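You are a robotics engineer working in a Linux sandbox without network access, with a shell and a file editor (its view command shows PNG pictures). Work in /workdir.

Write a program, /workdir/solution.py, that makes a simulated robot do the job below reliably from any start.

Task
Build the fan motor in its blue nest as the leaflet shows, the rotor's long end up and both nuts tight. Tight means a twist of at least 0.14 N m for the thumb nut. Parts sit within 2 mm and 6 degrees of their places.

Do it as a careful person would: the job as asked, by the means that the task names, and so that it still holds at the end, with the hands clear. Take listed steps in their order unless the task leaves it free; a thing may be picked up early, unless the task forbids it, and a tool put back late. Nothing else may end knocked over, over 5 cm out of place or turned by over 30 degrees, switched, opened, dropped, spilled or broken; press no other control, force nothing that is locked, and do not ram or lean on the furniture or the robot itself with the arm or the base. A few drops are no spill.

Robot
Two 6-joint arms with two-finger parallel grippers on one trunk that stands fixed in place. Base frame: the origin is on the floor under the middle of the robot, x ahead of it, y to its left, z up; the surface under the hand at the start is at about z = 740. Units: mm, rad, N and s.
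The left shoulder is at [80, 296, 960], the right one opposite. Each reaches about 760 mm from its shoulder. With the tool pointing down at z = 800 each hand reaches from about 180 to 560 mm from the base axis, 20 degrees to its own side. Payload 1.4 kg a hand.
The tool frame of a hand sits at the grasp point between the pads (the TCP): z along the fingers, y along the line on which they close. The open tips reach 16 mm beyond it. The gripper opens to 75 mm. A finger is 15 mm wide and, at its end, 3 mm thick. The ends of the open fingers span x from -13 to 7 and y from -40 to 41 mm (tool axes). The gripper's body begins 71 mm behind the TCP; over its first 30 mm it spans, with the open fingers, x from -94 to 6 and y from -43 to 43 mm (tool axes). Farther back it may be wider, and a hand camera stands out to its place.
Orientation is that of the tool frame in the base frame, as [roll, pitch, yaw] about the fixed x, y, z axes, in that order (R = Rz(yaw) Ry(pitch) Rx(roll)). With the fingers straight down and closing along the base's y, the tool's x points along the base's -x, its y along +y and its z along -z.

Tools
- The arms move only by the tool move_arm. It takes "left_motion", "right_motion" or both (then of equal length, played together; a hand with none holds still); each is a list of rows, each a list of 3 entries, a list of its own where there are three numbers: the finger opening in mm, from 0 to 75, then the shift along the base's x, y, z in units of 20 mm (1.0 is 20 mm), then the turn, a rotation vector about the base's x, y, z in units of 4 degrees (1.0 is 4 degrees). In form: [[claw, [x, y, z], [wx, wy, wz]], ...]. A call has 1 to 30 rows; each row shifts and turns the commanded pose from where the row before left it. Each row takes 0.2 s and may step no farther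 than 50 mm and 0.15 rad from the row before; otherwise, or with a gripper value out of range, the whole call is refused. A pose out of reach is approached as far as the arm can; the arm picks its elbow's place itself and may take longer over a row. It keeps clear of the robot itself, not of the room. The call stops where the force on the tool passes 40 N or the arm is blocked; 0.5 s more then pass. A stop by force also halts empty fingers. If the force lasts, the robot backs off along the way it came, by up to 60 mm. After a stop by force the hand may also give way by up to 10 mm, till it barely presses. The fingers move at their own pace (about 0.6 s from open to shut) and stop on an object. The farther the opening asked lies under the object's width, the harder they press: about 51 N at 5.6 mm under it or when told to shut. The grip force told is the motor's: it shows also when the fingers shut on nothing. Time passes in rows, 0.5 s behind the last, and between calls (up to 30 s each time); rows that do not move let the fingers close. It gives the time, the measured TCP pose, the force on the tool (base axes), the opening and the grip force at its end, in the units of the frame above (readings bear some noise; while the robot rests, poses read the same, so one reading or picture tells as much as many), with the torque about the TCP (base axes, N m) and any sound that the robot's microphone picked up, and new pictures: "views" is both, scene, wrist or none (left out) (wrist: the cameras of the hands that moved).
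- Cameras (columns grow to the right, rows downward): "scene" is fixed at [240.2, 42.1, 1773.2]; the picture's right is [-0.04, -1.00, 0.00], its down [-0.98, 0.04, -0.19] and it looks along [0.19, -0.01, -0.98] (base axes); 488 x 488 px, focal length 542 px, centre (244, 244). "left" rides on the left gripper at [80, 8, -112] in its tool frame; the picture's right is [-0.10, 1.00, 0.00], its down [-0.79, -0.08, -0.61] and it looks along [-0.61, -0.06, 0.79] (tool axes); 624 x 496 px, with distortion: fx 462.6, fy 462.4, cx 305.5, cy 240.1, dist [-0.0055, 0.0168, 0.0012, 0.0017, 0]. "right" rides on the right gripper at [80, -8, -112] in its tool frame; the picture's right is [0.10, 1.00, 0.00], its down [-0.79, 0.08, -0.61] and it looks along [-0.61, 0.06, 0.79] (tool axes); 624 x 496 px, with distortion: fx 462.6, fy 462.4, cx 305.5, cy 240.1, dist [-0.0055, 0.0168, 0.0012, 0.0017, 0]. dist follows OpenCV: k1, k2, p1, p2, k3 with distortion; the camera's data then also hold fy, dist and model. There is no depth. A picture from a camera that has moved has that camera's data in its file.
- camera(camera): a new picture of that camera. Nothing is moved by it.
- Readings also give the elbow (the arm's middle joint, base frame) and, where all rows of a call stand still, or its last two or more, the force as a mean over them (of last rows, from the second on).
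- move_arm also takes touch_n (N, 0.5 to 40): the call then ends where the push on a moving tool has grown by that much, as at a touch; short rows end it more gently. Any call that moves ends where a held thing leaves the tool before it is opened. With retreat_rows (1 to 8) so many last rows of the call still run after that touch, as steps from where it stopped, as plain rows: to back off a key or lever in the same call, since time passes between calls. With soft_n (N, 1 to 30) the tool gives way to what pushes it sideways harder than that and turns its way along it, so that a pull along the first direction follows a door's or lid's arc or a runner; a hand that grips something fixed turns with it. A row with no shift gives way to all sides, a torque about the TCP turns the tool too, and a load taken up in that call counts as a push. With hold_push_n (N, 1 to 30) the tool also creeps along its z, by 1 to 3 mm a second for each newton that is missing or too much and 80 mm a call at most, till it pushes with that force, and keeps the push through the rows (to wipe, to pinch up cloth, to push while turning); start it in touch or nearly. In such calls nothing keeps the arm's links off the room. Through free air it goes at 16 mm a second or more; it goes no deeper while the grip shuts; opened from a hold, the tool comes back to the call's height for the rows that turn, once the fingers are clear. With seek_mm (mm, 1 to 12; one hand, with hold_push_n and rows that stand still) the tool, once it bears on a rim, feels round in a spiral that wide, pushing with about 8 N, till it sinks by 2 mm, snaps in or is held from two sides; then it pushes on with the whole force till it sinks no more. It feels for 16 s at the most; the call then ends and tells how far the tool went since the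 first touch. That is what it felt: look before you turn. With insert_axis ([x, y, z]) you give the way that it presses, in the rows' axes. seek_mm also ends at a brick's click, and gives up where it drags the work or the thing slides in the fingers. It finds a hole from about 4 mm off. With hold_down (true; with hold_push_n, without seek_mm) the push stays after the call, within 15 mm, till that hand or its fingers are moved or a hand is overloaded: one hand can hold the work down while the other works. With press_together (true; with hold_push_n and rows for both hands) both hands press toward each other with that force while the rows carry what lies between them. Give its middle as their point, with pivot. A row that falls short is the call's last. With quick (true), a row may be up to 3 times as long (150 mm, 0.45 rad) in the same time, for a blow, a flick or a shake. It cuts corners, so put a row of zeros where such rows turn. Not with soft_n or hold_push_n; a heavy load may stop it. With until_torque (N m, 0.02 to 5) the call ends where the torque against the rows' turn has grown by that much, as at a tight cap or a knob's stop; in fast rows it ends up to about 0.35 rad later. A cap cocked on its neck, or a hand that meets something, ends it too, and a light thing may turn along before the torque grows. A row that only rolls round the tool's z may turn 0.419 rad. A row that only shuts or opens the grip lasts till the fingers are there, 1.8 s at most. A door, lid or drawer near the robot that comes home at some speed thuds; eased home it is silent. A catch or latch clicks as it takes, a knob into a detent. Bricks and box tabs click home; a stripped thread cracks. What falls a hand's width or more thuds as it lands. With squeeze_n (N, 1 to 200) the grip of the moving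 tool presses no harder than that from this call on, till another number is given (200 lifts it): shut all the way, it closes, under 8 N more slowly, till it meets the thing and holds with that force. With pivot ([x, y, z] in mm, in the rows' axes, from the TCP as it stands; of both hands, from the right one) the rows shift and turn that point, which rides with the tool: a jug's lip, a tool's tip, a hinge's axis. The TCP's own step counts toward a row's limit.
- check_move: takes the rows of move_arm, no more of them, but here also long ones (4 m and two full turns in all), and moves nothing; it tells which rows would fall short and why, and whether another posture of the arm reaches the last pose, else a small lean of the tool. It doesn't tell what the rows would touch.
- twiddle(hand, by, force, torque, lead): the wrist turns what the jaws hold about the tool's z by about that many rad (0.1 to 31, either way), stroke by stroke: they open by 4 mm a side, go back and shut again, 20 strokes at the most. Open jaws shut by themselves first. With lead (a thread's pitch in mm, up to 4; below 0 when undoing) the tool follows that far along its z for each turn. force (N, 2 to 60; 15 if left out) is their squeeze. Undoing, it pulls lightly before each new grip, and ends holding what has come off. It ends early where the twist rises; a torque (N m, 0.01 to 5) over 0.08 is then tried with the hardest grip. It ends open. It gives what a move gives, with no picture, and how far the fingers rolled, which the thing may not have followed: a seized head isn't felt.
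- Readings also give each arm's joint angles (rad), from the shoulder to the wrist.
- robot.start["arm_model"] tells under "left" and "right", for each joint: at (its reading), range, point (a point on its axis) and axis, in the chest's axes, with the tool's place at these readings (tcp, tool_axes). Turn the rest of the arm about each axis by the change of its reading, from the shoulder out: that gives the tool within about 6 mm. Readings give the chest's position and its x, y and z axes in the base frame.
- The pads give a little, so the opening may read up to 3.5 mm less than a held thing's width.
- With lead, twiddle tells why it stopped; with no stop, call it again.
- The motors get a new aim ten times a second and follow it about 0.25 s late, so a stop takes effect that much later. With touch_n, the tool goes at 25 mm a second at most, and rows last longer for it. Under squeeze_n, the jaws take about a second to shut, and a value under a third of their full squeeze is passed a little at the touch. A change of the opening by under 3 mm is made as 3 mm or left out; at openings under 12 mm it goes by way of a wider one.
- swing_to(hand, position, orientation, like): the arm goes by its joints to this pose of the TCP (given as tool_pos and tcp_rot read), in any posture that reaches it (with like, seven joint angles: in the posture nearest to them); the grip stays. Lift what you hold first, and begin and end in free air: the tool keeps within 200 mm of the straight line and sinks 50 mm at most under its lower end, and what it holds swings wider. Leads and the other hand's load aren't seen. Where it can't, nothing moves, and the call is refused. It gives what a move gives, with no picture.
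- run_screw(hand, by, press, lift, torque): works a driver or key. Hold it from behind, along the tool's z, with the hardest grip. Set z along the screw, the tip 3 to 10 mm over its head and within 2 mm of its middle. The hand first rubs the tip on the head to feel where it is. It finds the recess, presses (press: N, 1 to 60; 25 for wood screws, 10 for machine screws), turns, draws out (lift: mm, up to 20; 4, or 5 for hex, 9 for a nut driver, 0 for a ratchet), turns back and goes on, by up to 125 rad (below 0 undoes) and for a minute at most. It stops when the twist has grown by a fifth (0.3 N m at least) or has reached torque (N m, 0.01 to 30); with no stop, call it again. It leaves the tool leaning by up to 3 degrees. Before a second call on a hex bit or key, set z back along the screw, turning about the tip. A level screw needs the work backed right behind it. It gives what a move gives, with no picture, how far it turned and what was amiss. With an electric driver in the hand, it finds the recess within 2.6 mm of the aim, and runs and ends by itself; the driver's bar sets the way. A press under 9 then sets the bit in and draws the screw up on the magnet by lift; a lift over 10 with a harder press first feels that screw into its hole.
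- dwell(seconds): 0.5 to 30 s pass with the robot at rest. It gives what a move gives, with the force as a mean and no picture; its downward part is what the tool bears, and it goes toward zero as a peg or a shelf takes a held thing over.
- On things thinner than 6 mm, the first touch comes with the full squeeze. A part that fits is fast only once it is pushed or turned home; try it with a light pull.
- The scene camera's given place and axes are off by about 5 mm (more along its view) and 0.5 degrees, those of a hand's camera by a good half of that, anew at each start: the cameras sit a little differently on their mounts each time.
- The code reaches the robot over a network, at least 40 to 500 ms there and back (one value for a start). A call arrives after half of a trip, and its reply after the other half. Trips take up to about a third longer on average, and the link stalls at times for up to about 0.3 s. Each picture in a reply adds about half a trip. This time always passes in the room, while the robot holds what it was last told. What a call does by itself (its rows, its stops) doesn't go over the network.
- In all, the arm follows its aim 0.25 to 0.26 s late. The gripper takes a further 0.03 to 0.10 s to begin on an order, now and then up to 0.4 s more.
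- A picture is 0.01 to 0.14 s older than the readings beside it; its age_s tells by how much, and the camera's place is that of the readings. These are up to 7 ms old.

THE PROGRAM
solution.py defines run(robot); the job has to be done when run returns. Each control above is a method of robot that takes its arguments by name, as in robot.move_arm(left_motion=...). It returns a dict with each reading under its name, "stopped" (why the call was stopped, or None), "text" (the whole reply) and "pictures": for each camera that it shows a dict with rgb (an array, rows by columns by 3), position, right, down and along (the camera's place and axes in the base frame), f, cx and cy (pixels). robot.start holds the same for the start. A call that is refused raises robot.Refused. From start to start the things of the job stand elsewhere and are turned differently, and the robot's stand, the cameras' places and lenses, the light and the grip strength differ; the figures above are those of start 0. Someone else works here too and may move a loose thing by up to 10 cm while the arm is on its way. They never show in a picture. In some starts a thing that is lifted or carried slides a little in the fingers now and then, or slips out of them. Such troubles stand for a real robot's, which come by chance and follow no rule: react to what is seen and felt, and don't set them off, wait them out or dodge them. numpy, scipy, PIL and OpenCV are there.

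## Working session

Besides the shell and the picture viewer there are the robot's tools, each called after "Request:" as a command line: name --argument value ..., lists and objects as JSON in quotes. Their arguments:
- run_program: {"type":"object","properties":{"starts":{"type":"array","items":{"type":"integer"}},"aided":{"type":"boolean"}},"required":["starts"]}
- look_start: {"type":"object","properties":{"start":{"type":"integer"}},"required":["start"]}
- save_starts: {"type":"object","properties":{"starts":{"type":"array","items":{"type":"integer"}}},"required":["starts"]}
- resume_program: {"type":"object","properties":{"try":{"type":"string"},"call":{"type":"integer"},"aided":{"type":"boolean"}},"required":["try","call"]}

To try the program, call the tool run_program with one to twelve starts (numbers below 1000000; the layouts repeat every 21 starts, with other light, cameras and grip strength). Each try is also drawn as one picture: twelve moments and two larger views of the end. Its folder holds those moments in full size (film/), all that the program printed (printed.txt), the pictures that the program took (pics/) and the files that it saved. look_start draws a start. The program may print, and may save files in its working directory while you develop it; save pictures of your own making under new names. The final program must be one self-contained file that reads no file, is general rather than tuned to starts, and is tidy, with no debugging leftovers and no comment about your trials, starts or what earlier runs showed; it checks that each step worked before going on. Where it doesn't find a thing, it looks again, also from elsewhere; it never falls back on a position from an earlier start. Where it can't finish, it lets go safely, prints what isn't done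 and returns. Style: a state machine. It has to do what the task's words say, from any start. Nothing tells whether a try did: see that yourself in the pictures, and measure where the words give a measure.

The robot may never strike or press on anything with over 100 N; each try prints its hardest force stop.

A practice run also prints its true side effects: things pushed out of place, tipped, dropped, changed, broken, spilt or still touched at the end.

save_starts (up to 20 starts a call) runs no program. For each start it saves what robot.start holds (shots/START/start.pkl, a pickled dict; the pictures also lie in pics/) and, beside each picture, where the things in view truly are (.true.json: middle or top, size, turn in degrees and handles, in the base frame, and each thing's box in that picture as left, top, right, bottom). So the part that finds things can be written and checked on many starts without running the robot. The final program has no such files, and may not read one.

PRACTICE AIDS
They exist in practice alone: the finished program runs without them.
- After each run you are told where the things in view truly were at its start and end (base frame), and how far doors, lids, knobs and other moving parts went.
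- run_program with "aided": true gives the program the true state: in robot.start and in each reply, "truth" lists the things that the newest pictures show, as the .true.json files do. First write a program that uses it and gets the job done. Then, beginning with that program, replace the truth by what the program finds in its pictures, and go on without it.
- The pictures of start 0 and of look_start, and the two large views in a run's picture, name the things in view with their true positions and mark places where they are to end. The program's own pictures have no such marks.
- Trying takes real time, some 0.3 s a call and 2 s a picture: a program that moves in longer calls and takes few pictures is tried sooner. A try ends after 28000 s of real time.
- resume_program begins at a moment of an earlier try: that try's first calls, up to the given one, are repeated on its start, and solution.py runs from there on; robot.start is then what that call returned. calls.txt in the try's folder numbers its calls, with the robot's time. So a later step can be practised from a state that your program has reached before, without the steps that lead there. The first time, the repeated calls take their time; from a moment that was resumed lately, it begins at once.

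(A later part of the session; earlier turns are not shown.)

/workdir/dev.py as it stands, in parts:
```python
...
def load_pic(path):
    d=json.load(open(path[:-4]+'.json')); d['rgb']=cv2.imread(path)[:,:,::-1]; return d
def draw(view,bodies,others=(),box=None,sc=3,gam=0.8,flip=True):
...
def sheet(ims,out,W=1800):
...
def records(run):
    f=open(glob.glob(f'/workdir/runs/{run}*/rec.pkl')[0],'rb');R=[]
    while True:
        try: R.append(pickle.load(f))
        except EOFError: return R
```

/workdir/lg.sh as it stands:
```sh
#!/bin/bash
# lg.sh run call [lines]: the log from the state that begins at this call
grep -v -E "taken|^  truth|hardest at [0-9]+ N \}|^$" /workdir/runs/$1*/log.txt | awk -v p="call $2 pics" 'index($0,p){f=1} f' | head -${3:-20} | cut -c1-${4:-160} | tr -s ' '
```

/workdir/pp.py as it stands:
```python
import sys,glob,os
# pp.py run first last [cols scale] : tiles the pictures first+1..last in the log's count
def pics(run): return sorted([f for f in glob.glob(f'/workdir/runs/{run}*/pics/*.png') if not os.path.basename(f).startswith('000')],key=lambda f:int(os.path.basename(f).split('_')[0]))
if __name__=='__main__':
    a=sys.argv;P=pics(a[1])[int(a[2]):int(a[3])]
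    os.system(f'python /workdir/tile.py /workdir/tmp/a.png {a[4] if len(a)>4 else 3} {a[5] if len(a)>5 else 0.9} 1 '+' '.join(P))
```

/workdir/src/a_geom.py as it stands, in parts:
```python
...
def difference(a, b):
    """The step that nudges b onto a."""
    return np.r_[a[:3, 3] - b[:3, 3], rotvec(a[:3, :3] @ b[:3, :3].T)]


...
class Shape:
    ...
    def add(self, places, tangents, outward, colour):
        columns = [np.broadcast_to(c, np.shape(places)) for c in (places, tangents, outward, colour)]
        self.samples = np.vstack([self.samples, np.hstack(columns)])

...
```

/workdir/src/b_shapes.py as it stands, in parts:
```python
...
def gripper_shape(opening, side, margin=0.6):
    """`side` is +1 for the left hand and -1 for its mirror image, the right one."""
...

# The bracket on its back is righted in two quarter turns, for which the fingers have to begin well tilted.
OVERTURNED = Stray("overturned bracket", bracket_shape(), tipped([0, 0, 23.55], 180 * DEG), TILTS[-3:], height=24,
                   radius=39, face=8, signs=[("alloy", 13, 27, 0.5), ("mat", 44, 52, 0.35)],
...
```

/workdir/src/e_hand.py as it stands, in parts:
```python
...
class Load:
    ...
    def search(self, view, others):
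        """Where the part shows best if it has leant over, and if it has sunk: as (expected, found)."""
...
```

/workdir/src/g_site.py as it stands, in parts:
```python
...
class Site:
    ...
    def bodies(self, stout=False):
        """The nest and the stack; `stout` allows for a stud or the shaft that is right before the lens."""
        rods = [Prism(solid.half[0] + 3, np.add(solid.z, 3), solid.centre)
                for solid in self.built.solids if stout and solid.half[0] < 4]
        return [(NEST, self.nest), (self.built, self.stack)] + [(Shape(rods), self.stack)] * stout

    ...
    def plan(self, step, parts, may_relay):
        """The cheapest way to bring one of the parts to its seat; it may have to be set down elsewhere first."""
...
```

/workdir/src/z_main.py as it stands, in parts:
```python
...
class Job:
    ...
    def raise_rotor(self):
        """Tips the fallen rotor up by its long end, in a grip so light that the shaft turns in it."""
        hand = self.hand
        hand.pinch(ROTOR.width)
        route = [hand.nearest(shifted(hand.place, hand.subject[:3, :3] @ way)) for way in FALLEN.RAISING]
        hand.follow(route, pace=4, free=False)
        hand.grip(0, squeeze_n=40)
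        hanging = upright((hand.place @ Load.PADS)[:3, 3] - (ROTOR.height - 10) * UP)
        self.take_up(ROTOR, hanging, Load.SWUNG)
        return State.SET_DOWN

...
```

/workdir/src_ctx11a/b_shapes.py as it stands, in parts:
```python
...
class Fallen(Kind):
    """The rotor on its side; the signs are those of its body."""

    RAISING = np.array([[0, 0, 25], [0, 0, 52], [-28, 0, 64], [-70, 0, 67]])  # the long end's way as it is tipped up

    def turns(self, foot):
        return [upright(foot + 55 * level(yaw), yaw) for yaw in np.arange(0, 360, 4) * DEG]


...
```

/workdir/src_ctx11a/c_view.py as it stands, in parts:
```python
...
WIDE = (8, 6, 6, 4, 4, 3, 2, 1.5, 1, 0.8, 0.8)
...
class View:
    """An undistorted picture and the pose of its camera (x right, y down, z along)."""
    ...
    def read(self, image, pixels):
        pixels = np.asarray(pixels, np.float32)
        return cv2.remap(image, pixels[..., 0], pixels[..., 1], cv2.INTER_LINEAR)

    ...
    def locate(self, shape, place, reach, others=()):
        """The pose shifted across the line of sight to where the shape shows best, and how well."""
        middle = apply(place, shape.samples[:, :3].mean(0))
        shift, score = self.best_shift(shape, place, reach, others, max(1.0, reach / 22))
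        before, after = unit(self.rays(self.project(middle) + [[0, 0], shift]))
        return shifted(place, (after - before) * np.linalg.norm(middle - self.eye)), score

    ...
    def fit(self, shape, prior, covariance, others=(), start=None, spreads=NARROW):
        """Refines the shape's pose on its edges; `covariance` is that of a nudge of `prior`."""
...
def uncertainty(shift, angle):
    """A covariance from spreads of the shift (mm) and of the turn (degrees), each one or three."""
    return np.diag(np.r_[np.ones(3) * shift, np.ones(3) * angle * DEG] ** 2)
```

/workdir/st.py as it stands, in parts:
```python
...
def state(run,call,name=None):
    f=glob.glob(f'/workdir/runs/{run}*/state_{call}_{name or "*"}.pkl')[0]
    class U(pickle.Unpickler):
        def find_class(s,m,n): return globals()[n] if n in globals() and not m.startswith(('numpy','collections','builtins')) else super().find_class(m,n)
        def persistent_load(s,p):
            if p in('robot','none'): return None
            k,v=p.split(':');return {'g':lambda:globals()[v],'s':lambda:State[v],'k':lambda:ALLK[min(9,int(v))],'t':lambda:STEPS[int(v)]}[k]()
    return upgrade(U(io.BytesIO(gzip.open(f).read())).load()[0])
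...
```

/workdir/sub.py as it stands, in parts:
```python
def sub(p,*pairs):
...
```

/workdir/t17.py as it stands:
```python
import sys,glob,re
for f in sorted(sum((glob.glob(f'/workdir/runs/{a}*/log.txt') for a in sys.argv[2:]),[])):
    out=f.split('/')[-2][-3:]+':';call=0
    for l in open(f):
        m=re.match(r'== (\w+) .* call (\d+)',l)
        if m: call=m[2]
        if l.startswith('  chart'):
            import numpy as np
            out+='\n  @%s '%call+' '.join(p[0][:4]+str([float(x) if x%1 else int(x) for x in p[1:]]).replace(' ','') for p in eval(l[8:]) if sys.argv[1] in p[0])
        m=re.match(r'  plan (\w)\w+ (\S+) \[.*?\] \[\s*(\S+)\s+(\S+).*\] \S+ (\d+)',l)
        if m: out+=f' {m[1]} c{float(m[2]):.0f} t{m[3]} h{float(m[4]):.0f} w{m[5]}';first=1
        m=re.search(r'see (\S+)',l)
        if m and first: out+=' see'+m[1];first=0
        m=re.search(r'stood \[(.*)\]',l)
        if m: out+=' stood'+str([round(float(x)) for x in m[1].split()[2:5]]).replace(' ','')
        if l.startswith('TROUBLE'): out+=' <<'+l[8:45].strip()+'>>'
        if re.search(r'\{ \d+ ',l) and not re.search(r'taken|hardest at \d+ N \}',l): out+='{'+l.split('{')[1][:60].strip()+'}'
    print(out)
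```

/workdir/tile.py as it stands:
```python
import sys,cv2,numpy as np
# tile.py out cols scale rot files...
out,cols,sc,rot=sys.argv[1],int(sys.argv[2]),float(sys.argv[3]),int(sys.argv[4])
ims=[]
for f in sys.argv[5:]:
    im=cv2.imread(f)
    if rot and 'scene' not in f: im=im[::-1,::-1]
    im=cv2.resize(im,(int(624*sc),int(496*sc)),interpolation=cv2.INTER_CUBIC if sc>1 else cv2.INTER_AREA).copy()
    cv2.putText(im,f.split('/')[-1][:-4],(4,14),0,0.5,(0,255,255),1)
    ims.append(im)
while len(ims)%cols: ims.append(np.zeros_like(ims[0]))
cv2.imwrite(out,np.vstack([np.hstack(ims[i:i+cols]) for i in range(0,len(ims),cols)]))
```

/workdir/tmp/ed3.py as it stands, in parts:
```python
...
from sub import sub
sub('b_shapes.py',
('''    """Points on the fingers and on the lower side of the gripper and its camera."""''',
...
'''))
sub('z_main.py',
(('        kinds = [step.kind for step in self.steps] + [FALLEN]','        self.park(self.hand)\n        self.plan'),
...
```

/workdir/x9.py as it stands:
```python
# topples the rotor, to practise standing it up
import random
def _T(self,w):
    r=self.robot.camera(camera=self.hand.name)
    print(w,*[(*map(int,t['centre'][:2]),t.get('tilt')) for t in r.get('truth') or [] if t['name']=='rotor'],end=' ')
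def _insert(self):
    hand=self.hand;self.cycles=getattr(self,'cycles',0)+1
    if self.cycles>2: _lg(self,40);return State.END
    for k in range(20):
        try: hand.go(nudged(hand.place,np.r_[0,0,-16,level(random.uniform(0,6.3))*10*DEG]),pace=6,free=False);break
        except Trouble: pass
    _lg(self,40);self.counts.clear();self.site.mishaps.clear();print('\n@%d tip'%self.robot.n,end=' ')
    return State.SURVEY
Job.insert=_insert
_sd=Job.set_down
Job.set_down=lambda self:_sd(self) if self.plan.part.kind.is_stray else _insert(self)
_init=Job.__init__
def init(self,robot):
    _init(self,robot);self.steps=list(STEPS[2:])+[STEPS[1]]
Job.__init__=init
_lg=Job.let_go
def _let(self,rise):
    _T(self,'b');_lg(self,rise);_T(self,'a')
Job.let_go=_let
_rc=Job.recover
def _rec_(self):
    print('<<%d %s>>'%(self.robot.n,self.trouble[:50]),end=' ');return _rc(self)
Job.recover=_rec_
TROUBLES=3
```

```bash
cd /workdir && python - <<'E'
from sub import sub
sub('b_shapes.py',("\n# The bracket on its back is righted","RAISING = np.array([[0, 0, 25], [0, 0, 52], [-28, 0, 64], [-70, 0, 67]])  # the long end's way as it is tipped up\n\n# The bracket on its back is righted"))
sub('z_main.py',("FALLEN.RAISING","RAISING"))
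E
cat >> lint.py <<'E'

import builtins,numpy as np,cv2,math,itertools,contextlib,enum
from scipy.spatial.transform import Rotation
known=set().union(*map(dir,(np,np.linalg,np.ndarray,cv2,math,itertools,contextlib,enum,collections,Rotation,list,dict,str,set)))
known|={n.attr for n in ast.walk(t) if isinstance(n,ast.Attribute) and isinstance(n.ctx,ast.Store)}
for c in ast.walk(t):
    if isinstance(c,ast.ClassDef):
        for n in c.body:
            if isinstance(n,ast.FunctionDef): known.add(n.name)
            if isinstance(n,ast.Assign): known|={m.id for m in ast.walk(n) if isinstance(m,ast.Name) and isinstance(m.ctx,ast.Store)}
print('unknown attrs',{n.attr for n in ast.walk(t) if isinstance(n,ast.Attribute)}-known)
import symtable
top=symtable.symtable(s,'s','exec');G={x.get_name() for x in top.get_symbols() if x.is_assigned() or x.is_imported() or x.is_namespace()}|set(dir(builtins))
def walk(tb):
    for x in tb.get_symbols():
        if x.is_global() and x.get_name() not in G: print('undefined',x.get_name(),tb.get_name())
    for c in tb.get_children(): walk(c)
walk(top)
E
python build.py final && python lint.py && python build.py dev x9.py
```

```text
2329 lines ['enter', 'open']
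unknown attrs {'equations', 'Refused', 'lru_cache', 'headings', 'start', 'move_arm'}
undefined self top
```

Request:
run_program --starts '[126,127,128,129,130,131,132,133,134,135,136,137]' --aided true

```text
start 126: the program ran to its end; ended at 631 s after 201 calls; force stops 0; side effects: none; picture: runs/082_start126/film.png
truly, at the start (base frame, mm): ball bearing middle [375.0, 290.0, 743.0], turned 59.0 degrees; ball bearing middle [471.0, 242.0, 743.0], turned 153.0 degrees; wound stator middle [564.0, 305.0, 758.0], turned -24.0 degrees; rotor middle [667.0, 159.0, 786.0], turned -28.0 degrees; front motor bracket middle [454.0, -231.0, 752.0], turned 71.0 degrees; thumb nut middle [640.0, 85.0, 746.0], turned -143.0 degrees; thumb nut middle [513.0, -36.0, 746.0], turned 20.0 degrees; rear motor bracket middle [535.0, 90.0, 783.0], turned -90.0 degrees
truly, at the end (base frame, mm): ball bearing middle [375.0, 290.0, 743.0], turned 59.0 degrees; ball bearing middle [471.0, 242.0, 743.0], turned 153.0 degrees; wound stator middle [564.0, 305.0, 758.0], turned -24.0 degrees; rotor middle [353.0, -18.0, 786.0], turned -121.0 degrees; front motor bracket middle [454.0, -231.0, 752.0], turned 71.0 degrees; thumb nut middle [640.0, 85.0, 746.0], turned -143.0 degrees; thumb nut middle [513.0, -36.0, 746.0], turned 20.0 degrees; rear motor bracket middle [535.0, 90.0, 783.0], turned -90.0 degrees

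@32 tip b (411, 85, 2) a (412, 83, 0) 
@96 tip b (407, 13, 89) a (406, 13, 88) b (354, -19, 0) a (354, -19, 0)

start 127: the program ran to its end; ended at 681 s after 243 calls; force stops 0; side effects: none; picture: runs/082_start127/film.png
truly, at the start (base frame, mm): ball bearing middle [447.0, 117.0, 743.0], turned 10.0 degrees; ball bearing middle [554.0, 414.0, 743.0], turned 34.0 degrees; wound stator middle [650.0, 172.0, 758.0], turned -180.0 degrees; rotor middle [419.0, 237.0, 786.0], turned -60.0 degrees; front motor bracket middle [553.0, -96.0, 752.0], turned 109.0 degrees; thumb nut middle [331.0, 111.0, 746.0], turned -154.0 degrees; thumb nut middle [543.0, -180.0, 746.0], turned -48.0 degrees; rear motor bracket middle [535.0, 190.0, 783.0], turned -90.0 degrees
truly, at the end (base frame, mm): ball bearing middle [447.0, 117.0, 743.0], turned 10.0 degrees; ball bearing middle [554.0, 414.0, 743.0], turned 34.0 degrees; wound stator middle [650.0, 172.0, 758.0], turned -180.0 degrees; rotor middle [419.0, 414.0, 786.0], turned -27.0 degrees; front motor bracket middle [553.0, -96.0, 752.0], turned 109.0 degrees; thumb nut middle [331.0, 111.0, 746.0], turned -154.0 degrees; thumb nut middle [543.0, -180.0, 746.0], turned -48.0 degrees; rear motor bracket middle [535.0, 190.0, 783.0], turned -90.0 degrees

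@32 tip b (440, 281, 13) a (392, 281, 90) <<112 stopped in row 9 (left hand): the held thing left >> b (502, 300, 0) a (502, 300, 0) 
@180 tip b (421, 417, 2) a (422, 415, 0)

start 128: the program ran to its end; ended at 439 s after 133 calls; force stops 0; side effects: none; picture: runs/082_start128/film.png
truly, at the start (base frame, mm): ball bearing middle [653.0, -1.0, 743.0], turned -92.0 degrees; ball bearing middle [451.0, 244.0, 743.0], turned 97.0 degrees; wound stator middle [550.0, 179.0, 758.0], turned 141.0 degrees; rotor middle [651.0, 152.0, 786.0], turned 0.0 degrees; front motor bracket middle [400.0, -45.0, 752.0], turned 44.0 degrees; thumb nut middle [461.0, 170.0, 746.0], turned -140.0 degrees; thumb nut middle [542.0, -231.0, 746.0], turned 5.0 degrees; rear motor bracket middle [535.0, 40.0, 783.0], turned -90.0 degrees
truly, at the end (base frame, mm): ball bearing middle [653.0, -1.0, 743.0], turned -92.0 degrees; ball bearing middle [451.0, 244.0, 743.0], turned 97.0 degrees; wound stator middle [550.0, 179.0, 758.0], turned 141.0 degrees; rotor middle [611.0, 171.0, 765.0], turned 28.0 degrees; front motor bracket middle [400.0, -45.0, 752.0], turned 44.0 degrees; thumb nut middle [461.0, 170.0, 746.0], turned -140.0 degrees; thumb nut middle [542.0, -231.0, 746.0], turned 5.0 degrees; rear motor bracket middle [535.0, 40.0, 783.0], turned -90.0 degrees

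@36 tip <<59 the fallen rotor is no longer where it was>> <<83 no rotor is to be seen on the bench>> <<106 no rotor is to be seen on the bench>> Not done: rotor, upper bearing, front bracket, first nut, second nut, stator. Last trouble: no rotor is to be seen on the bench.
<<130 no rotor is to be seen on the bench>>

start 129: the program ran to its end; ended at 581 s after 200 calls; force stops 0; side effects: none; picture: runs/082_start129/film.png
truly, at the start (base frame, mm): ball bearing middle [472.0, 294.0, 743.0], turned -137.0 degrees; ball bearing middle [496.0, -4.0, 743.0], turned 70.0 degrees; wound stator middle [631.0, 168.0, 758.0], turned -161.0 degrees; rotor middle [515.0, -62.0, 786.0], turned -133.0 degrees; front motor bracket middle [390.0, -64.0, 752.0], turned 76.0 degrees; thumb nut middle [582.0, 289.0, 746.0], turned -27.0 degrees; thumb nut middle [424.0, 184.0, 746.0], turned -149.0 degrees; rear motor bracket middle [535.0, 140.0, 783.0], turned -90.0 degrees
truly, at the end (base frame, mm): ball bearing middle [472.0, 294.0, 743.0], turned -137.0 degrees; ball bearing middle [496.0, -4.0, 743.0], turned 70.0 degrees; wound stator middle [631.0, 168.0, 758.0], turned -161.0 degrees; rotor middle [374.0, -18.0, 762.0], turned 4.0 degrees; front motor bracket middle [390.0, -64.0, 752.0], turned 76.0 degrees; thumb nut middle [582.0, 289.0, 746.0], turned -27.0 degrees; thumb nut middle [424.0, 184.0, 746.0], turned -149.0 degrees; rear motor bracket middle [535.0, 140.0, 783.0], turned -90.0 degrees

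@32 tip b (355, 24, 0) a (355, 24, 0) 
@98 tip <<121 the fallen rotor is no longer where it was>> <<147 the fallen rotor is no longer where it was>> <<172 the fallen rotor is no longer where it was>> Not done: rotor, upper bearing, front bracket, first nut, second nut, stator. Last trouble: the fallen rotor is no longer where it was.
<<197 the fallen rotor is no longer where it was>>

start 130: the program ran to its end; ended at 769 s after 272 calls; force stops 0; side effects: none; picture: runs/082_start130/film.png
truly, at the start (base frame, mm): ball bearing middle [394.0, -120.0, 743.0], turned -128.0 degrees; ball bearing middle [458.0, 155.0, 743.0], turned -105.0 degrees; wound stator middle [564.0, 141.0, 758.0], turned 31.0 degrees; rotor middle [668.0, 31.0, 786.0], turned 56.0 degrees; front motor bracket middle [362.0, -219.0, 752.0], turned 57.0 degrees; thumb nut middle [449.0, -50.0, 746.0], turned -62.0 degrees; thumb nut middle [336.0, -56.0, 746.0], turned -129.0 degrees; rear motor bracket middle [535.0, -10.0, 783.0], turned -90.0 degrees
truly, at the end (base frame, mm): ball bearing middle [394.0, -120.0, 743.0], turned -128.0 degrees; ball bearing middle [458.0, 155.0, 743.0], turned -105.0 degrees; wound stator middle [564.0, 141.0, 758.0], turned 31.0 degrees; rotor middle [511.0, -339.0, 786.0], turned -76.0 degrees; front motor bracket middle [362.0, -219.0, 752.0], turned 57.0 degrees; thumb nut middle [449.0, -50.0, 746.0], turned -62.0 degrees; thumb nut middle [336.0, -56.0, 746.0], turned -129.0 degrees; rear motor bracket middle [535.0, -10.0, 783.0], turned -90.0 degrees; motor leaflet middle [814.0, -10.0, 873.0], turned -90.0 degrees

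@32 tip b (403, -2, 1) a (403, -3, 0) 
@99 tip b (293, 40, 90) a (293, 40, 90) b (426, -301, 13) a (378, -304, 90) <<207 the fallen rotor is no longer where it was>> b (513, -339, 1) a (513, -338, 0)

start 131: the program ran to its end; ended at 767 s after 259 calls; force stops 0; side effects: none; picture: runs/082_start131/film.png
truly, at the start (base frame, mm): ball bearing middle [431.0, -84.0, 743.0], turned 134.0 degrees; ball bearing middle [648.0, 218.0, 743.0], turned 31.0 degrees; wound stator middle [393.0, 3.0, 758.0], turned -178.0 degrees; rotor middle [619.0, 61.0, 786.0], turned 45.0 degrees; front motor bracket middle [424.0, -304.0, 752.0], turned -109.0 degrees; thumb nut middle [655.0, -30.0, 746.0], turned -157.0 degrees; thumb nut middle [518.0, -383.0, 746.0], turned 24.0 degrees; rear motor bracket middle [535.0, -10.0, 783.0], turned -90.0 degrees
truly, at the end (base frame, mm): ball bearing middle [431.0, -84.0, 743.0], turned 134.0 degrees; ball bearing middle [648.0, 218.0, 743.0], turned 31.0 degrees; wound stator middle [393.0, 3.0, 758.0], turned -178.0 degrees; rotor middle [305.0, -8.0, 758.0], turned 16.0 degrees; front motor bracket middle [424.0, -304.0, 752.0], turned -109.0 degrees; thumb nut middle [655.0, -30.0, 746.0], turned -157.0 degrees; thumb nut middle [518.0, -383.0, 746.0], turned 24.0 degrees; rear motor bracket middle [535.0, -10.0, 783.0], turned -90.0 degrees

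@33 tip <<69 the rotor does not sit well in the fingers>> b (322, -78, 49) a (311, -64, 90) b (303, 42, 0) a (303, 42, 0) 
@157 tip <<179 the fallen rotor is no longer where it was>> <<205 the fallen rotor is no longer where it was>> <<230 the fallen rotor is no longer where it was>> Not done: rotor, upper bearing, front bracket, first nut, second nut, stator. Last trouble: the fallen rotor is no longer where it was.
<<256 the fallen rotor is no longer where it was>>

start 132: the program ran to its end; ended at 571 s after 198 calls; force stops 0; side effects: none; picture: runs/082_start132/film.png
truly, at the start (base frame, mm): ball bearing middle [424.0, -34.0, 743.0], turned -44.0 degrees; ball bearing middle [519.0, 102.0, 743.0], turned 67.0 degrees; wound stator middle [565.0, 215.0, 758.0], turned -113.0 degrees; rotor middle [461.0, 23.0, 786.0], turned -98.0 degrees; front motor bracket middle [548.0, -287.0, 752.0], turned -144.0 degrees; thumb nut middle [431.0, 91.0, 746.0], turned -148.0 degrees; thumb nut middle [600.0, 130.0, 746.0], turned 106.0 degrees; rear motor bracket middle [585.0, -10.0, 783.0], turned -90.0 degrees
truly, at the end (base frame, mm): ball bearing middle [424.0, -34.0, 743.0], turned -44.0 degrees; ball bearing middle [519.0, 102.0, 743.0], turned 67.0 degrees; wound stator middle [565.0, 215.0, 758.0], turned -113.0 degrees; rotor middle [341.0, 22.0, 786.0], turned -111.0 degrees; front motor bracket middle [548.0, -287.0, 752.0], turned -144.0 degrees; thumb nut middle [431.0, 91.0, 746.0], turned -148.0 degrees; thumb nut middle [600.0, 130.0, 746.0], turned 106.0 degrees; rear motor bracket middle [585.0, -10.0, 783.0], turned -90.0 degrees

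@33 tip <<55 the fallen rotor is no longer where it was>> b (364, 7, 1) a (363, 8, 0) 
@126 tip b (344, 26, 1) a (344, 25, 0)

start 133: the program ran to its end; ended at 676 s after 266 calls; force stops 0; side effects: none; picture: runs/082_start133/film.png
truly, at the start (base frame, mm): ball bearing middle [628.0, -36.0, 743.0], turned 79.0 degrees; ball bearing middle [508.0, 285.0, 743.0], turned 90.0 degrees; wound stator middle [552.0, 144.0, 758.0], turned 84.0 degrees; rotor middle [653.0, -165.0, 786.0], turned -140.0 degrees; front motor bracket middle [458.0, -261.0, 752.0], turned 138.0 degrees; thumb nut middle [485.0, 122.0, 746.0], turned -124.0 degrees; thumb nut middle [435.0, -109.0, 746.0], turned 109.0 degrees; rear motor bracket middle [535.0, -10.0, 783.0], turned -90.0 degrees
truly, at the end (base frame, mm): ball bearing middle [628.0, -36.0, 743.0], turned 79.0 degrees; ball bearing middle [508.0, 285.0, 743.0], turned 90.0 degrees; wound stator middle [552.0, 144.0, 758.0], turned 84.0 degrees; rotor middle [524.0, -335.0, 786.0], turned -102.0 degrees; front motor bracket middle [458.0, -261.0, 752.0], turned 138.0 degrees; thumb nut middle [485.0, 122.0, 746.0], turned -124.0 degrees; thumb nut middle [435.0, -109.0, 746.0], turned 109.0 degrees; rear motor bracket middle [535.0, -10.0, 783.0], turned -90.0 degrees; motor leaflet middle [802.0, -22.0, 873.0], turned -91.0 degrees

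@32 tip <<54 the fallen rotor is no longer where it was>> <<79 the fallen rotor is no longer where it was>> b (529, -390, 90) a (527, -389, 88) b (547, -313, 0) a (547, -313, 0) 
@193 tip b (528, -335, 1) a (527, -335, 0)

start 134: the program ran to its end; ended at 516 s after 199 calls; force stops 0; side effects: none; picture: runs/082_start134/film.png
truly, at the start (base frame, mm): ball bearing middle [688.0, 43.0, 743.0], turned -108.0 degrees; ball bearing middle [368.0, 77.0, 743.0], turned 169.0 degrees; wound stator middle [531.0, 164.0, 758.0], turned 123.0 degrees; rotor middle [414.0, 21.0, 786.0], turned 66.0 degrees; front motor bracket middle [426.0, -86.0, 752.0], turned -178.0 degrees; thumb nut middle [465.0, 79.0, 746.0], turned 5.0 degrees; thumb nut middle [368.0, -227.0, 746.0], turned -146.0 degrees; rear motor bracket middle [535.0, -10.0, 783.0], turned -90.0 degrees
truly, at the end (base frame, mm): ball bearing middle [688.0, 43.0, 743.0], turned -108.0 degrees; ball bearing middle [368.0, 77.0, 743.0], turned 169.0 degrees; wound stator middle [531.0, 164.0, 758.0], turned 123.0 degrees; rotor middle [495.0, -337.0, 786.0], turned 71.0 degrees; front motor bracket middle [426.0, -86.0, 752.0], turned -178.0 degrees; thumb nut middle [465.0, 79.0, 746.0], turned 5.0 degrees; thumb nut middle [368.0, -227.0, 746.0], turned -146.0 degrees; rear motor bracket middle [535.0, -10.0, 783.0], turned -90.0 degrees; motor leaflet middle [819.0, -77.0, 873.0], turned -91.0 degrees

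@32 tip b (315, 15, 0) a (316, 15, 0) 
@95 tip b (521, -274, 90) a (521, -274, 90) b (501, -337, 1) a (500, -336, 0)

start 135: the program ran to its end; ended at 442 s after 161 calls; force stops 0; side effects: none; picture: runs/082_start135/film.png
truly, at the start (base frame, mm): ball bearing middle [436.0, 452.0, 743.0], turned 1.0 degrees; ball bearing middle [483.0, 100.0, 743.0], turned 41.0 degrees; wound stator middle [662.0, 44.0, 758.0], turned 40.0 degrees; rotor middle [470.0, 44.0, 786.0], turned -138.0 degrees; front motor bracket middle [371.0, 148.0, 752.0], turned -74.0 degrees; thumb nut middle [579.0, 288.0, 746.0], turned -91.0 degrees; thumb nut middle [662.0, -103.0, 746.0], turned 128.0 degrees; rear motor bracket middle [535.0, 190.0, 783.0], turned -90.0 degrees
truly, at the end (base frame, mm): ball bearing middle [436.0, 452.0, 743.0], turned 1.0 degrees; ball bearing middle [483.0, 100.0, 743.0], turned 41.0 degrees; wound stator middle [662.0, 44.0, 758.0], turned 40.0 degrees; rotor middle [383.0, -11.0, 786.0], turned -116.0 degrees; thumb nut middle [579.0, 288.0, 746.0], turned -91.0 degrees; thumb nut middle [662.0, -103.0, 746.0], turned 128.0 degrees; rear motor bracket middle [535.0, 190.0, 783.0], turned -90.0 degrees

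@32 tip b (402, 8, 2) a (401, 10, 1) 
@96 tip b (384, -14, 0) a (384, -14, 0)

start 136: the program ran to its end; ended at 396 s after 162 calls; force stops 0; side effects: none; picture: runs/082_start136/film.png
truly, at the start (base frame, mm): ball bearing middle [447.0, 14.0, 743.0], turned -66.0 degrees; ball bearing middle [522.0, 347.0, 743.0], turned 114.0 degrees; wound stator middle [660.0, 298.0, 758.0], turned 90.0 degrees; rotor middle [377.0, 37.0, 786.0], turned -85.0 degrees; front motor bracket middle [386.0, 133.0, 752.0], turned 27.0 degrees; thumb nut middle [391.0, 314.0, 746.0], turned 116.0 degrees; thumb nut middle [504.0, -53.0, 746.0], turned 100.0 degrees; rear motor bracket middle [535.0, 190.0, 783.0], turned -90.0 degrees
truly, at the end (base frame, mm): ball bearing middle [447.0, 14.0, 743.0], turned -66.0 degrees; ball bearing middle [522.0, 347.0, 743.0], turned 114.0 degrees; wound stator middle [660.0, 298.0, 758.0], turned 90.0 degrees; rotor middle [333.0, -27.0, 786.0], turned -66.0 degrees; front motor bracket middle [386.0, 133.0, 752.0], turned 27.0 degrees; thumb nut middle [391.0, 314.0, 746.0], turned 116.0 degrees; thumb nut middle [504.0, -53.0, 746.0], turned 100.0 degrees; rear motor bracket middle [535.0, 190.0, 783.0], turned -90.0 degrees

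@32 tip b (379, 8, 1) a (378, 9, 0) 
@97 tip b (335, -30, 1) a (335, -29, 1)

start 137: the program ran to its end; ended at 519 s after 205 calls; force stops 0; side effects: none; picture: runs/082_start137/film.png
truly, at the start (base frame, mm): ball bearing middle [439.0, 90.0, 743.0], turned -29.0 degrees; ball bearing middle [390.0, 182.0, 743.0], turned 96.0 degrees; wound stator middle [481.0, 213.0, 758.0], turned 102.0 degrees; rotor middle [433.0, 13.0, 786.0], turned -5.0 degrees; front motor bracket middle [620.0, -196.0, 752.0], turned 105.0 degrees; thumb nut middle [654.0, -73.0, 746.0], turned 161.0 degrees; thumb nut middle [550.0, -296.0, 746.0], turned -51.0 degrees; rear motor bracket middle [535.0, 40.0, 783.0], turned -90.0 degrees
truly, at the end (base frame, mm): ball bearing middle [439.0, 90.0, 743.0], turned -29.0 degrees; ball bearing middle [390.0, 182.0, 743.0], turned 96.0 degrees; wound stator middle [481.0, 213.0, 758.0], turned 102.0 degrees; rotor middle [398.0, -11.0, 786.0], turned -28.0 degrees; front motor bracket middle [620.0, -196.0, 752.0], turned 105.0 degrees; thumb nut middle [654.0, -73.0, 746.0], turned 161.0 degrees; thumb nut middle [550.0, -296.0, 746.0], turned -51.0 degrees; rear motor bracket middle [535.0, 40.0, 783.0], turned -90.0 degrees; motor leaflet middle [811.0, -37.0, 873.0], turned -89.0 degrees

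@33 tip b (418, -30, 90) a (418, -30, 90) b (404, -18, 0) a (404, -18, 0) 
@141 tip b (404, -17, 1) a (404, -17, 0)
```

```bash
cd /workdir && python t17.py rotor 082 | cut -c1-170 | grep -v "^  @1[34] "
```

```text
126:
  @32 fall[643,157,-165,0.38] l c79 t18. h15 w8 see0.87 stood[0,0,0]
  @78 roto[419,81] l c1 t18. h-30 w8 see0.9
  @96 fall[451,72,0,0.45] l c65 t18. h0 w35 see0.8 stood[1,0,0]
  @138 fall[401,19,-40,0.4] l c24 t18. h-40 w8 see0.7 stood[0,0,0]
  @184 roto[363,-21] l c1 t18. h-45 w8 see0.84
127:
  @32 fall[386,243,171,0.44] l c24 t18. h-9 w8 see0.8 stood[-7,0,0]
  @80 fall[408,282,178,0.44] l c24 t18. h-2 w8 see0.81{112 stopped in row 9 (left hand): the held thing left the t} <<RAISE_ROTOR stopped in row 9 (left ha>>
  @116 fall[392,284,178,0.57] l c34 t18. h-2 w8 see0.79 stood[0,0,0]
  @162 roto[500,301] l c0 t18. h-0 w8 see0.86
  @180 fall[468,303,178,0.37] l c25 t18. h-2 w8 see0.75 stood[0,0,0]
  @226 roto[420,416] l c1 t18. h15 w8 see0.86
128:
  @36 fall[615,153,109,-0.01] l c48 t34. h-71 w8 see0.3 <<PICK the fallen rotor is no longer wh>>
  @62  <<SURVEY no rotor is to be seen on the>>
  @86  <<SURVEY no rotor is to be seen on the>>
  @109  <<SURVEY no rotor is to be seen on the>>
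129:
  @32 fall[531,-85,-60,0.34] r c41 t18. h-60 w8 see0.88 stood[-1,0,0]
  @80 roto[363,16] l c1 t18. h-45 w8 see0.86
  @98 fall[372,-6,-65,0.33] l c64 t18. h-65 w35 see0.58 <<PICK the fallen rotor is no longer wh>>
  @124 fall[371,-5,-65,0.33] r c66 t18. h25 w20 see0.53 <<PICK the fallen rotor is no longer wh>>
  @150 fall[373,-5,-65,0.3] r c72 t18. h115 w35 see0.53 <<PICK the fallen rotor is no longer wh>>
  @175 fall[373,-6,-65,0.29] l c73 t18. h25 w20 see0.46 <<PICK the fallen rotor is no longer wh>>
130:
  @32 fall[634,63,158,0.41] l c34 t30. h-22 w8 see0.86 stood[1,0,0]
  @80 roto[398,21] r c5 t26. h45 w8 see0.86
  @99 fall[370,2,-153,0.4] r c68 t18. h27 w35 see0.7 stood[0,0,0]
  @140 fall[301,78,-123,0.45] r c29 t18. h57 w8 see0.68 stood[0,0,0]
  @185 fall[389,-281,-177,0.44] r c29 t18. h3 w8 see0.0 <<PICK the fallen rotor is no longer wh>>
  @210 fall[385,-366,-126,0.03] r c41 t14. h54 w8 see0.63 stood[0,0,0]
  @255 roto[503,-317] r c5 t26. h-0 w8 see0.84
131:
  @33 fall[604,77,-177,0.37] l c59 t22. h3 w8 see0.77 <<RAISE_ROTOR the rotor does not sit we>> stood[-28,0,0]
  @90 fall[336,-60,128,0.45] l c29 t18. h-52 w8 see0.82 stood[0,0,0]
  @138 roto[322,60] r c5 t26. h52 w8 see0.92
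  @157 fall[317,26,104,0.46] l c34 t18. h-76 w8 see0.51 <<PICK the fallen rotor is no longer wh>>
  @182 fall[318,28,104,0.44] r c36 t18. h104 w8 see0.48 <<PICK the fallen rotor is no longer wh>>
  @208 fall[318,27,104,0.45] l c44 t18. h-76 w8 see0.53 <<PICK the fallen rotor is no longer wh>>
  @233 fall[319,28,104,0.44] r c46 t18. h104 w8 see0.46 <<PICK the fallen rotor is no longer wh>>
132:
  @33 fall[477,29,-11,0.42] l c74 t18. h-11 w35 see0.24 <<PICK the fallen rotor is no longer wh>>
  @58 fall[464,-39,-61,0.34] l c42 t34. h-62 w8 see0.79 stood[0,0,0]
  @107 fall[820,-314,142,-0.13] roto[360,21] r c11 t34. h45 w8 see0.88
  @126 fall[358,48,95,0.37] r c41 t18. h95 w8 see0.68 stood[0,0,0]
  @181 roto[340,40] r c11 t34. h52 w8 see0.89
133:
  @32 fall[652,-189,-69,0.23] r c76 t34. h21 w20 see0.51 <<PICK the fallen rotor is no longer wh>>
  @57 fall[652,-190,-69,0.24] r c86 t34. h21 w20 see0.5 <<PICK the fallen rotor is no longer wh>>
  @82 fall[652,-195,-69,0.09] r c95 t34. h21 w20 see0.78 stood[2,0,0]
  @124 fall[501,-359,-96,0.36] r c41 t18. h-96 w8 see0.8 stood[0,0,0]
  @175 roto[522,-299] r c5 t26. h-0 w8 see0.9
  @193 fall[554,-289,28,0.15] r c36 t26. h28 w8 see0.84 stood[2,0,0]
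  @247 roto[501,-321] r c5 t26. h0 w8 see0.9
134:
  @32 fall[427,45,91,0.39] l c39 t18. h-89 w8 see0.78 stood[2,0,0]
  @77 roto[322,18] r c7 t26. h52 w8 see0.91
  @95 fall[342,42,53,0.43] r c67 t18. h53 w35 see0.68 stood[3,0,0]
  @136 fall[504,-280,3,0.41] r c30 t18. h3 w8 see0.85 stood[1,0,1]
  @182 roto[498,-342] r c7 t30. h-8 w8 see0.9
135:
  @32 fall[491,36,-34,0.37] l c28 t30. h-34 w8 see0.79 stood[1,0,0]
  @78 roto[398,20] l c1 t18. h-38 w8 see0.87
  @96 fall[386,53,100,0.3] l c38 t14. h-80 w8 see0.76 stood[0,0,0]
  @143 roto[380,-3] l c1 t18. h-45 w8 see0.87
136:
  @32 fall[402,10,-37,0.39] l c27 t18. h-37 w8 see0.79 stood[0,0,0]
  @79 roto[381,0] l c0 t18. h-45 w8 see0.85
  @97 fall[399,-25,-67,0.35] l c27 t18. h-67 w8 see0.81 stood[1,0,0]
  @145 roto[338,-39] l c0 t18. h-52 w8 see0.85
137:
  @15 roto[431,54] l c5 t22. h-30 w8 see0.89
  @33 fall[454,44,-16,0.39] l c67 t18. h-16 w35 see0.73 stood[0,0,0]
  @76 fall[403,21,-40,0.38] l c30 t18. h-40 w8 see0.72 stood[0,0,0]
  @123 roto[401,22] l c4 t22. h-38 w8 see0.91
  @141 fall[426,4,-34,0.4] l c31 t26. h-34 w8 see0.8 stood[1,0,0]
  @188 roto[402,22] l c4 t22. h-38 w8 see0.92
```

```bash
cd /workdir && cat dev.py | head -60; cat mc.py; ./lg.sh 082_start131 157 12 200; ls runs/082_start131/pics | sed -n 1,8p
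```

```text
import pickle, json, sys, glob, os
for f in sorted(glob.glob('/workdir/src/[a-z]_*.py')): exec(compile(open(f).read(),f,'exec'))
np.set_printoptions(precision=2,suppress=True,linewidth=200)
def load_pic(path):
    d=json.load(open(path[:-4]+'.json')); d['rgb']=cv2.imread(path)[:,:,::-1]; return d
def draw(view,bodies,others=(),box=None,sc=3,gam=0.8,flip=True):
    im=(255*(view.rgb/255)**gam).astype(np.uint8)[:,:,::-1]
    pts=[]
    for i,(s,p) in enumerate(bodies):
        l,n,c=view.edges(s,p,[b for j,b in enumerate(bodies) if j!=i]+list(others))
        if len(l)==0: continue
        px=view.project(apply(p,l)); o,w=view.match(px,n,c,0.8); pts.append(np.c_[px,w])
    pts=np.vstack(pts) if pts else np.zeros((0,3))
    if box is None:
        box=[*np.maximum(pts[:,:2].min(0)-15,0).astype(int),*np.minimum(pts[:,:2].max(0)+15,view.size).astype(int)] if len(pts) else [0,0,*view.size]
    x0,y0,x1,y1=box
    c=cv2.resize(im[y0:y1,x0:x1],None,fx=sc,fy=sc,interpolation=cv2.INTER_CUBIC)
    for u,v,w in pts:
        cv2.circle(c,(int(((u-x0+.5)*sc-.5)*16),int(((v-y0+.5)*sc-.5)*16)),int(16*(1.0 if sc>2 else 0.7)),(0,255,255) if w>0.25 else (0,0,255),-1,cv2.LINE_AA,4)
    return c[::-1,::-1].copy() if flip else c
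def sheet(ims,out,W=1800):
    rows=[];cur=[];w=0
    for i in ims:
        if w+i.shape[1]>W and cur: rows.append(cur);cur=[];w=0
        cur.append(i);w+=i.shape[1]+2
    rows.append(cur);R=[]
    for r in rows:
        H=max(i.shape[0] for i in r);R.append(np.hstack([np.pad(i,((0,H-i.shape[0]+2),(0,2),(0,0))) for i in r]))
    W=max(r.shape[1] for r in R)
    cv2.imwrite(out,np.vstack([np.pad(r,((0,0),(0,W-r.shape[1]),(0,0))) for r in R]))
def dims_fit(make,D,free,data,spreads=(2,1.5,1,1,0.8,0.8),prior=0.7,verbose=True):
    """data: list of [view,place,cov,prior_place,others]; joint fit of dimensions and poses"""
    D=dict(D);D0=dict(D)
    for sp in spreads:
        S=make(D);n=len(free);H=np.eye(n)/prior**2*0.05;g=np.zeros(n);back=[]
        Sd=[make({**D,k:D[k]+1e-3}) for k in free]
        for d in data:
            v,place,cov,pp,oth=d
            eye=apply(inverse(place),v.eye);rows=S.edges(eye)
            l,nr,c=v.edges(S,place,oth)
            idx=[np.argmin(np.abs(rows[:,:3]-x).sum(1)) for x in l]
            P=apply(place,l);px=v.project(P);o,w=v.match(px,nr,c,sp)
            pull=np.stack([((v.project(P+0.01*a)-px)*nr).sum(1)/0.01 for a in np.eye(3)],1)
            Jp=np.hstack([pull,np.cross(P-place[:3,3],pull)])
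            Jd=[]
            for s2 in Sd:
                r2=s2.edges(eye)
                Jd.append((((r2[idx,:3]-l)/1e-3@place[:3,:3].T)*pull).sum(1) if len(r2)==len(rows) else np.zeros(len(l)))
            Jd=np.array(Jd).T;K=np.linalg.inv(cov)
            A=Jp.T@(Jp*w[:,None])+K;B=Jp.T@(Jd*w[:,None]);b=Jp.T@(w*o)+K@difference(pp,place)
            Ai=np.linalg.inv(A);H+=Jd.T@(Jd*w[:,None])-B.T@Ai@B;g+=Jd.T@(w*o)-B.T@Ai@b;back.append((Ai,B,b))
        x=np.linalg.solve(H,g)
        for k,dx in zip(free,x):D[k]+=dx
        for d,(Ai,B,b) in zip(data,back): d[1]=nudged(d[1],Ai@(b-B@x))
    if verbose:
        sd=np.sqrt(np.diag(np.linalg.inv(H)))*0.5
        print('  '.join(f'{k}={D[k]:.2f}({s:.2f})' for k,s in zip(free,sd)))
    return D
def read_tool(r,h): return pose(r[h+'_tool_pos'],Rotation.from_euler('xyz',r[h+'_tcp_rot']).as_matrix())
def finger_cal(r,h):
from st import *
import re,multiprocessing as mp
def one(a):
    run,c,name=a;job=state(run,c,'PICK');site=job.site;part=job.plan.part;p0=part.place.copy();rng=np.random.default_rng(c);out=[]
    while len(out)<25:
        part.place=shifted(p0,level(rng.uniform(0,6.3))*rng.uniform(55,100)*(len(out)>0));f=part.foot
        if out and (f[0]>690 or site.clearance((f+UP*5)[None],part)+4<part.kind.radius+5): 
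            if rng.random()<0.002: break
            continue
        best=(np.inf,)
        for h in job.hands:
            for t in TILTS:
                cost,hd=site.taking(h,part,t)
                if hd is not None:
                    g=part.kind.grasp(f,hd,t);best=min(best,(cost+tilt_cost(t),min(site.gaps(g,part.kind.claw,part)),t/DEG,h.name))
        out.append((run,name,f[:2].round(),*best))
    return out
if __name__=='__main__':
    A=[]
    for f in sorted(glob.glob('runs/058*/log.txt')+glob.glob('runs/070*/log.txt')):
        L=open(f).read()
        for name in sys.argv[1:]:
            m=re.search(r'== PICK %s call (\d+)'%name,L)
            if m: A.append((f.split('/')[1],int(m[1]),name))
    with mp.Pool(2) as p: R=p.map(one,A)
    for name in sys.argv[1:]:
        X=[x for r in R for x in r[1:] if x[1]==name];g=np.array([x[4] if len(x)>4 else -99 for x in X])
        print(name,len(X),'none',(g==-99).mean().round(3),'<-2',(g<-2).mean().round(3),'<2',(g<2).mean().round(3))
        print('  unmoved',[(r[0][0][-3:],round(r[0][3]),round(r[0][4])) for r in R if r[0][1]==name and r[0][3]>25])
        print('  bad',[(x[0][-3:],*map(int,x[2])) for x,y in zip(X,g) if y<-2][:40])
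== SURVEY rotor call 157 pics 83 t 390.7 real 731
 chart [('bearing', 672.0, 223.0), ('fallen rotor', 317.0, 26.0, 104, np.float64(0.46)), ('stator', 410.0, 16.0), ('bearing', 446.0, -72.0), ('front bracket', 432.0, -292.0), ('thumb nut', 524.0, -37
 plan left 34.0 [304.43 79.7 740. ] [ 18. -76.29 0. ] right 8
== PICK rotor call 178 pics 101 t 466.9 real 881
 see 0.51 [-0.16 -2.92 -0.31 0.02 -0.01 0.28] miss [-3.92 21.25 46.46 0.3 -0.09 0.68]
TROUBLE PICK the fallen rotor is no longer where it was
== RECOVER rotor call 179 pics 102 t 472.4 real 884
== CHECK rotor call 180 pics 102 t 473.3 real 885
[0.96/135][0.91/186] on stack 0.23 274 [ 0.52 0.7 23.78 -1.29 -1.47 0. ]
== SURVEY rotor call 182 pics 103 t 477.8 real 888
 chart [('stator', 410.0, 16.0), ('bearing', 446.0, -72.0), ('thumb nut', 672.0, -26.0), ('front bracket', 432.0, -292.0), ('thumb nut', 523.0, -376.0), ('bearing', 670.0, 222.0), ('fallen rotor', 31
 plan right 35.9 [305.2 80.92 740.01] [ 18. 103.84 0. ] right 8
000_left.json
000_left.png
000_right.json
000_right.png
000_scene.json
000_scene.png
003_scene.json
003_scene.png
```

```bash
cd /workdir && cat > t18.py <<'E'
from st import *
import re
from pp import pics
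def first_look(run,call):
    job=state(run,call,'PICK');L=open(glob.glob(f'runs/{run}*/log.txt')[0]).read()
    n=int(re.search(r'== PICK .* call %d pics (\d+)'%call,L)[1]);h=job.plan.hand
    r=[r for r in records(run) if r['what']=='move' and r['n']>call and r['options'].get('views')][0]
    v=View(load_pic(pics(run)[n]));v.camera=r['tool']@h.mount;body=(gripper_shape(r['opening'],h.side),r['tool'])
    return job,v,body
if __name__=='__main__':
    ims=[]
    for a in sys.argv[1:]:
        run,call=a.split(':');L=open(glob.glob(f'runs/{run}*/log.txt')[0]).read()
        call=min(c for c in map(int,re.findall(r'== PICK .* call (\d+)',L)) if c>=int(call))
        job,v,body=first_look(run,call);k=job.plan.part.kind;oth=[body,*job.site.bodies()]
        start=v.locate(k.shape,job.plan.part.place,50,oth)[0]
        f=v.fit(k.shape,start,uncertainty([6,6,1],[.2,.2,2]),oth,spreads=WIDE);g=v.fit(k.shape,f.place,uncertainty([6,6,4],[6,6,4]),oth,spreads=WIDE)
        print(a,round(f.agreement,2),round(g.agreement,2),difference(g.place,job.plan.part.place)*[1,1,1,57,57,57])
        ims.append(draw(v,[(k.shape,f.place)],oth,box=(60,0,560,400),sc=1.2))
    sheet(ims,'tmp/a.png',1810)
E
python t18.py 082_start131:157 082_start129:98 082_start133:32 082_start128:36 082_start132:33 082_start131:182
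```

```text
082_start131:157 0.51 0.5 [ 0.2  -3.51  0.42  1.59  0.44 -0.06]
082_start129:98 0.57 0.61 [ 3.29 -6.67  0.1  -1.81 -1.06 -4.27]
082_start133:32 0.49 0.53 [ 0.76 -0.93 -1.2  -1.51 -0.24 -1.02]
082_start128:36 0.33 0.33 [10.79  3.45 17.75  0.8   0.33  3.05]
082_start132:33 0.3 0.28 [ 6.09  2.7  20.51  1.1   5.18 -0.46]
082_start131:182 0.47 0.49 [-2.62 -1.12  0.25  1.1   0.05  0.06]
```

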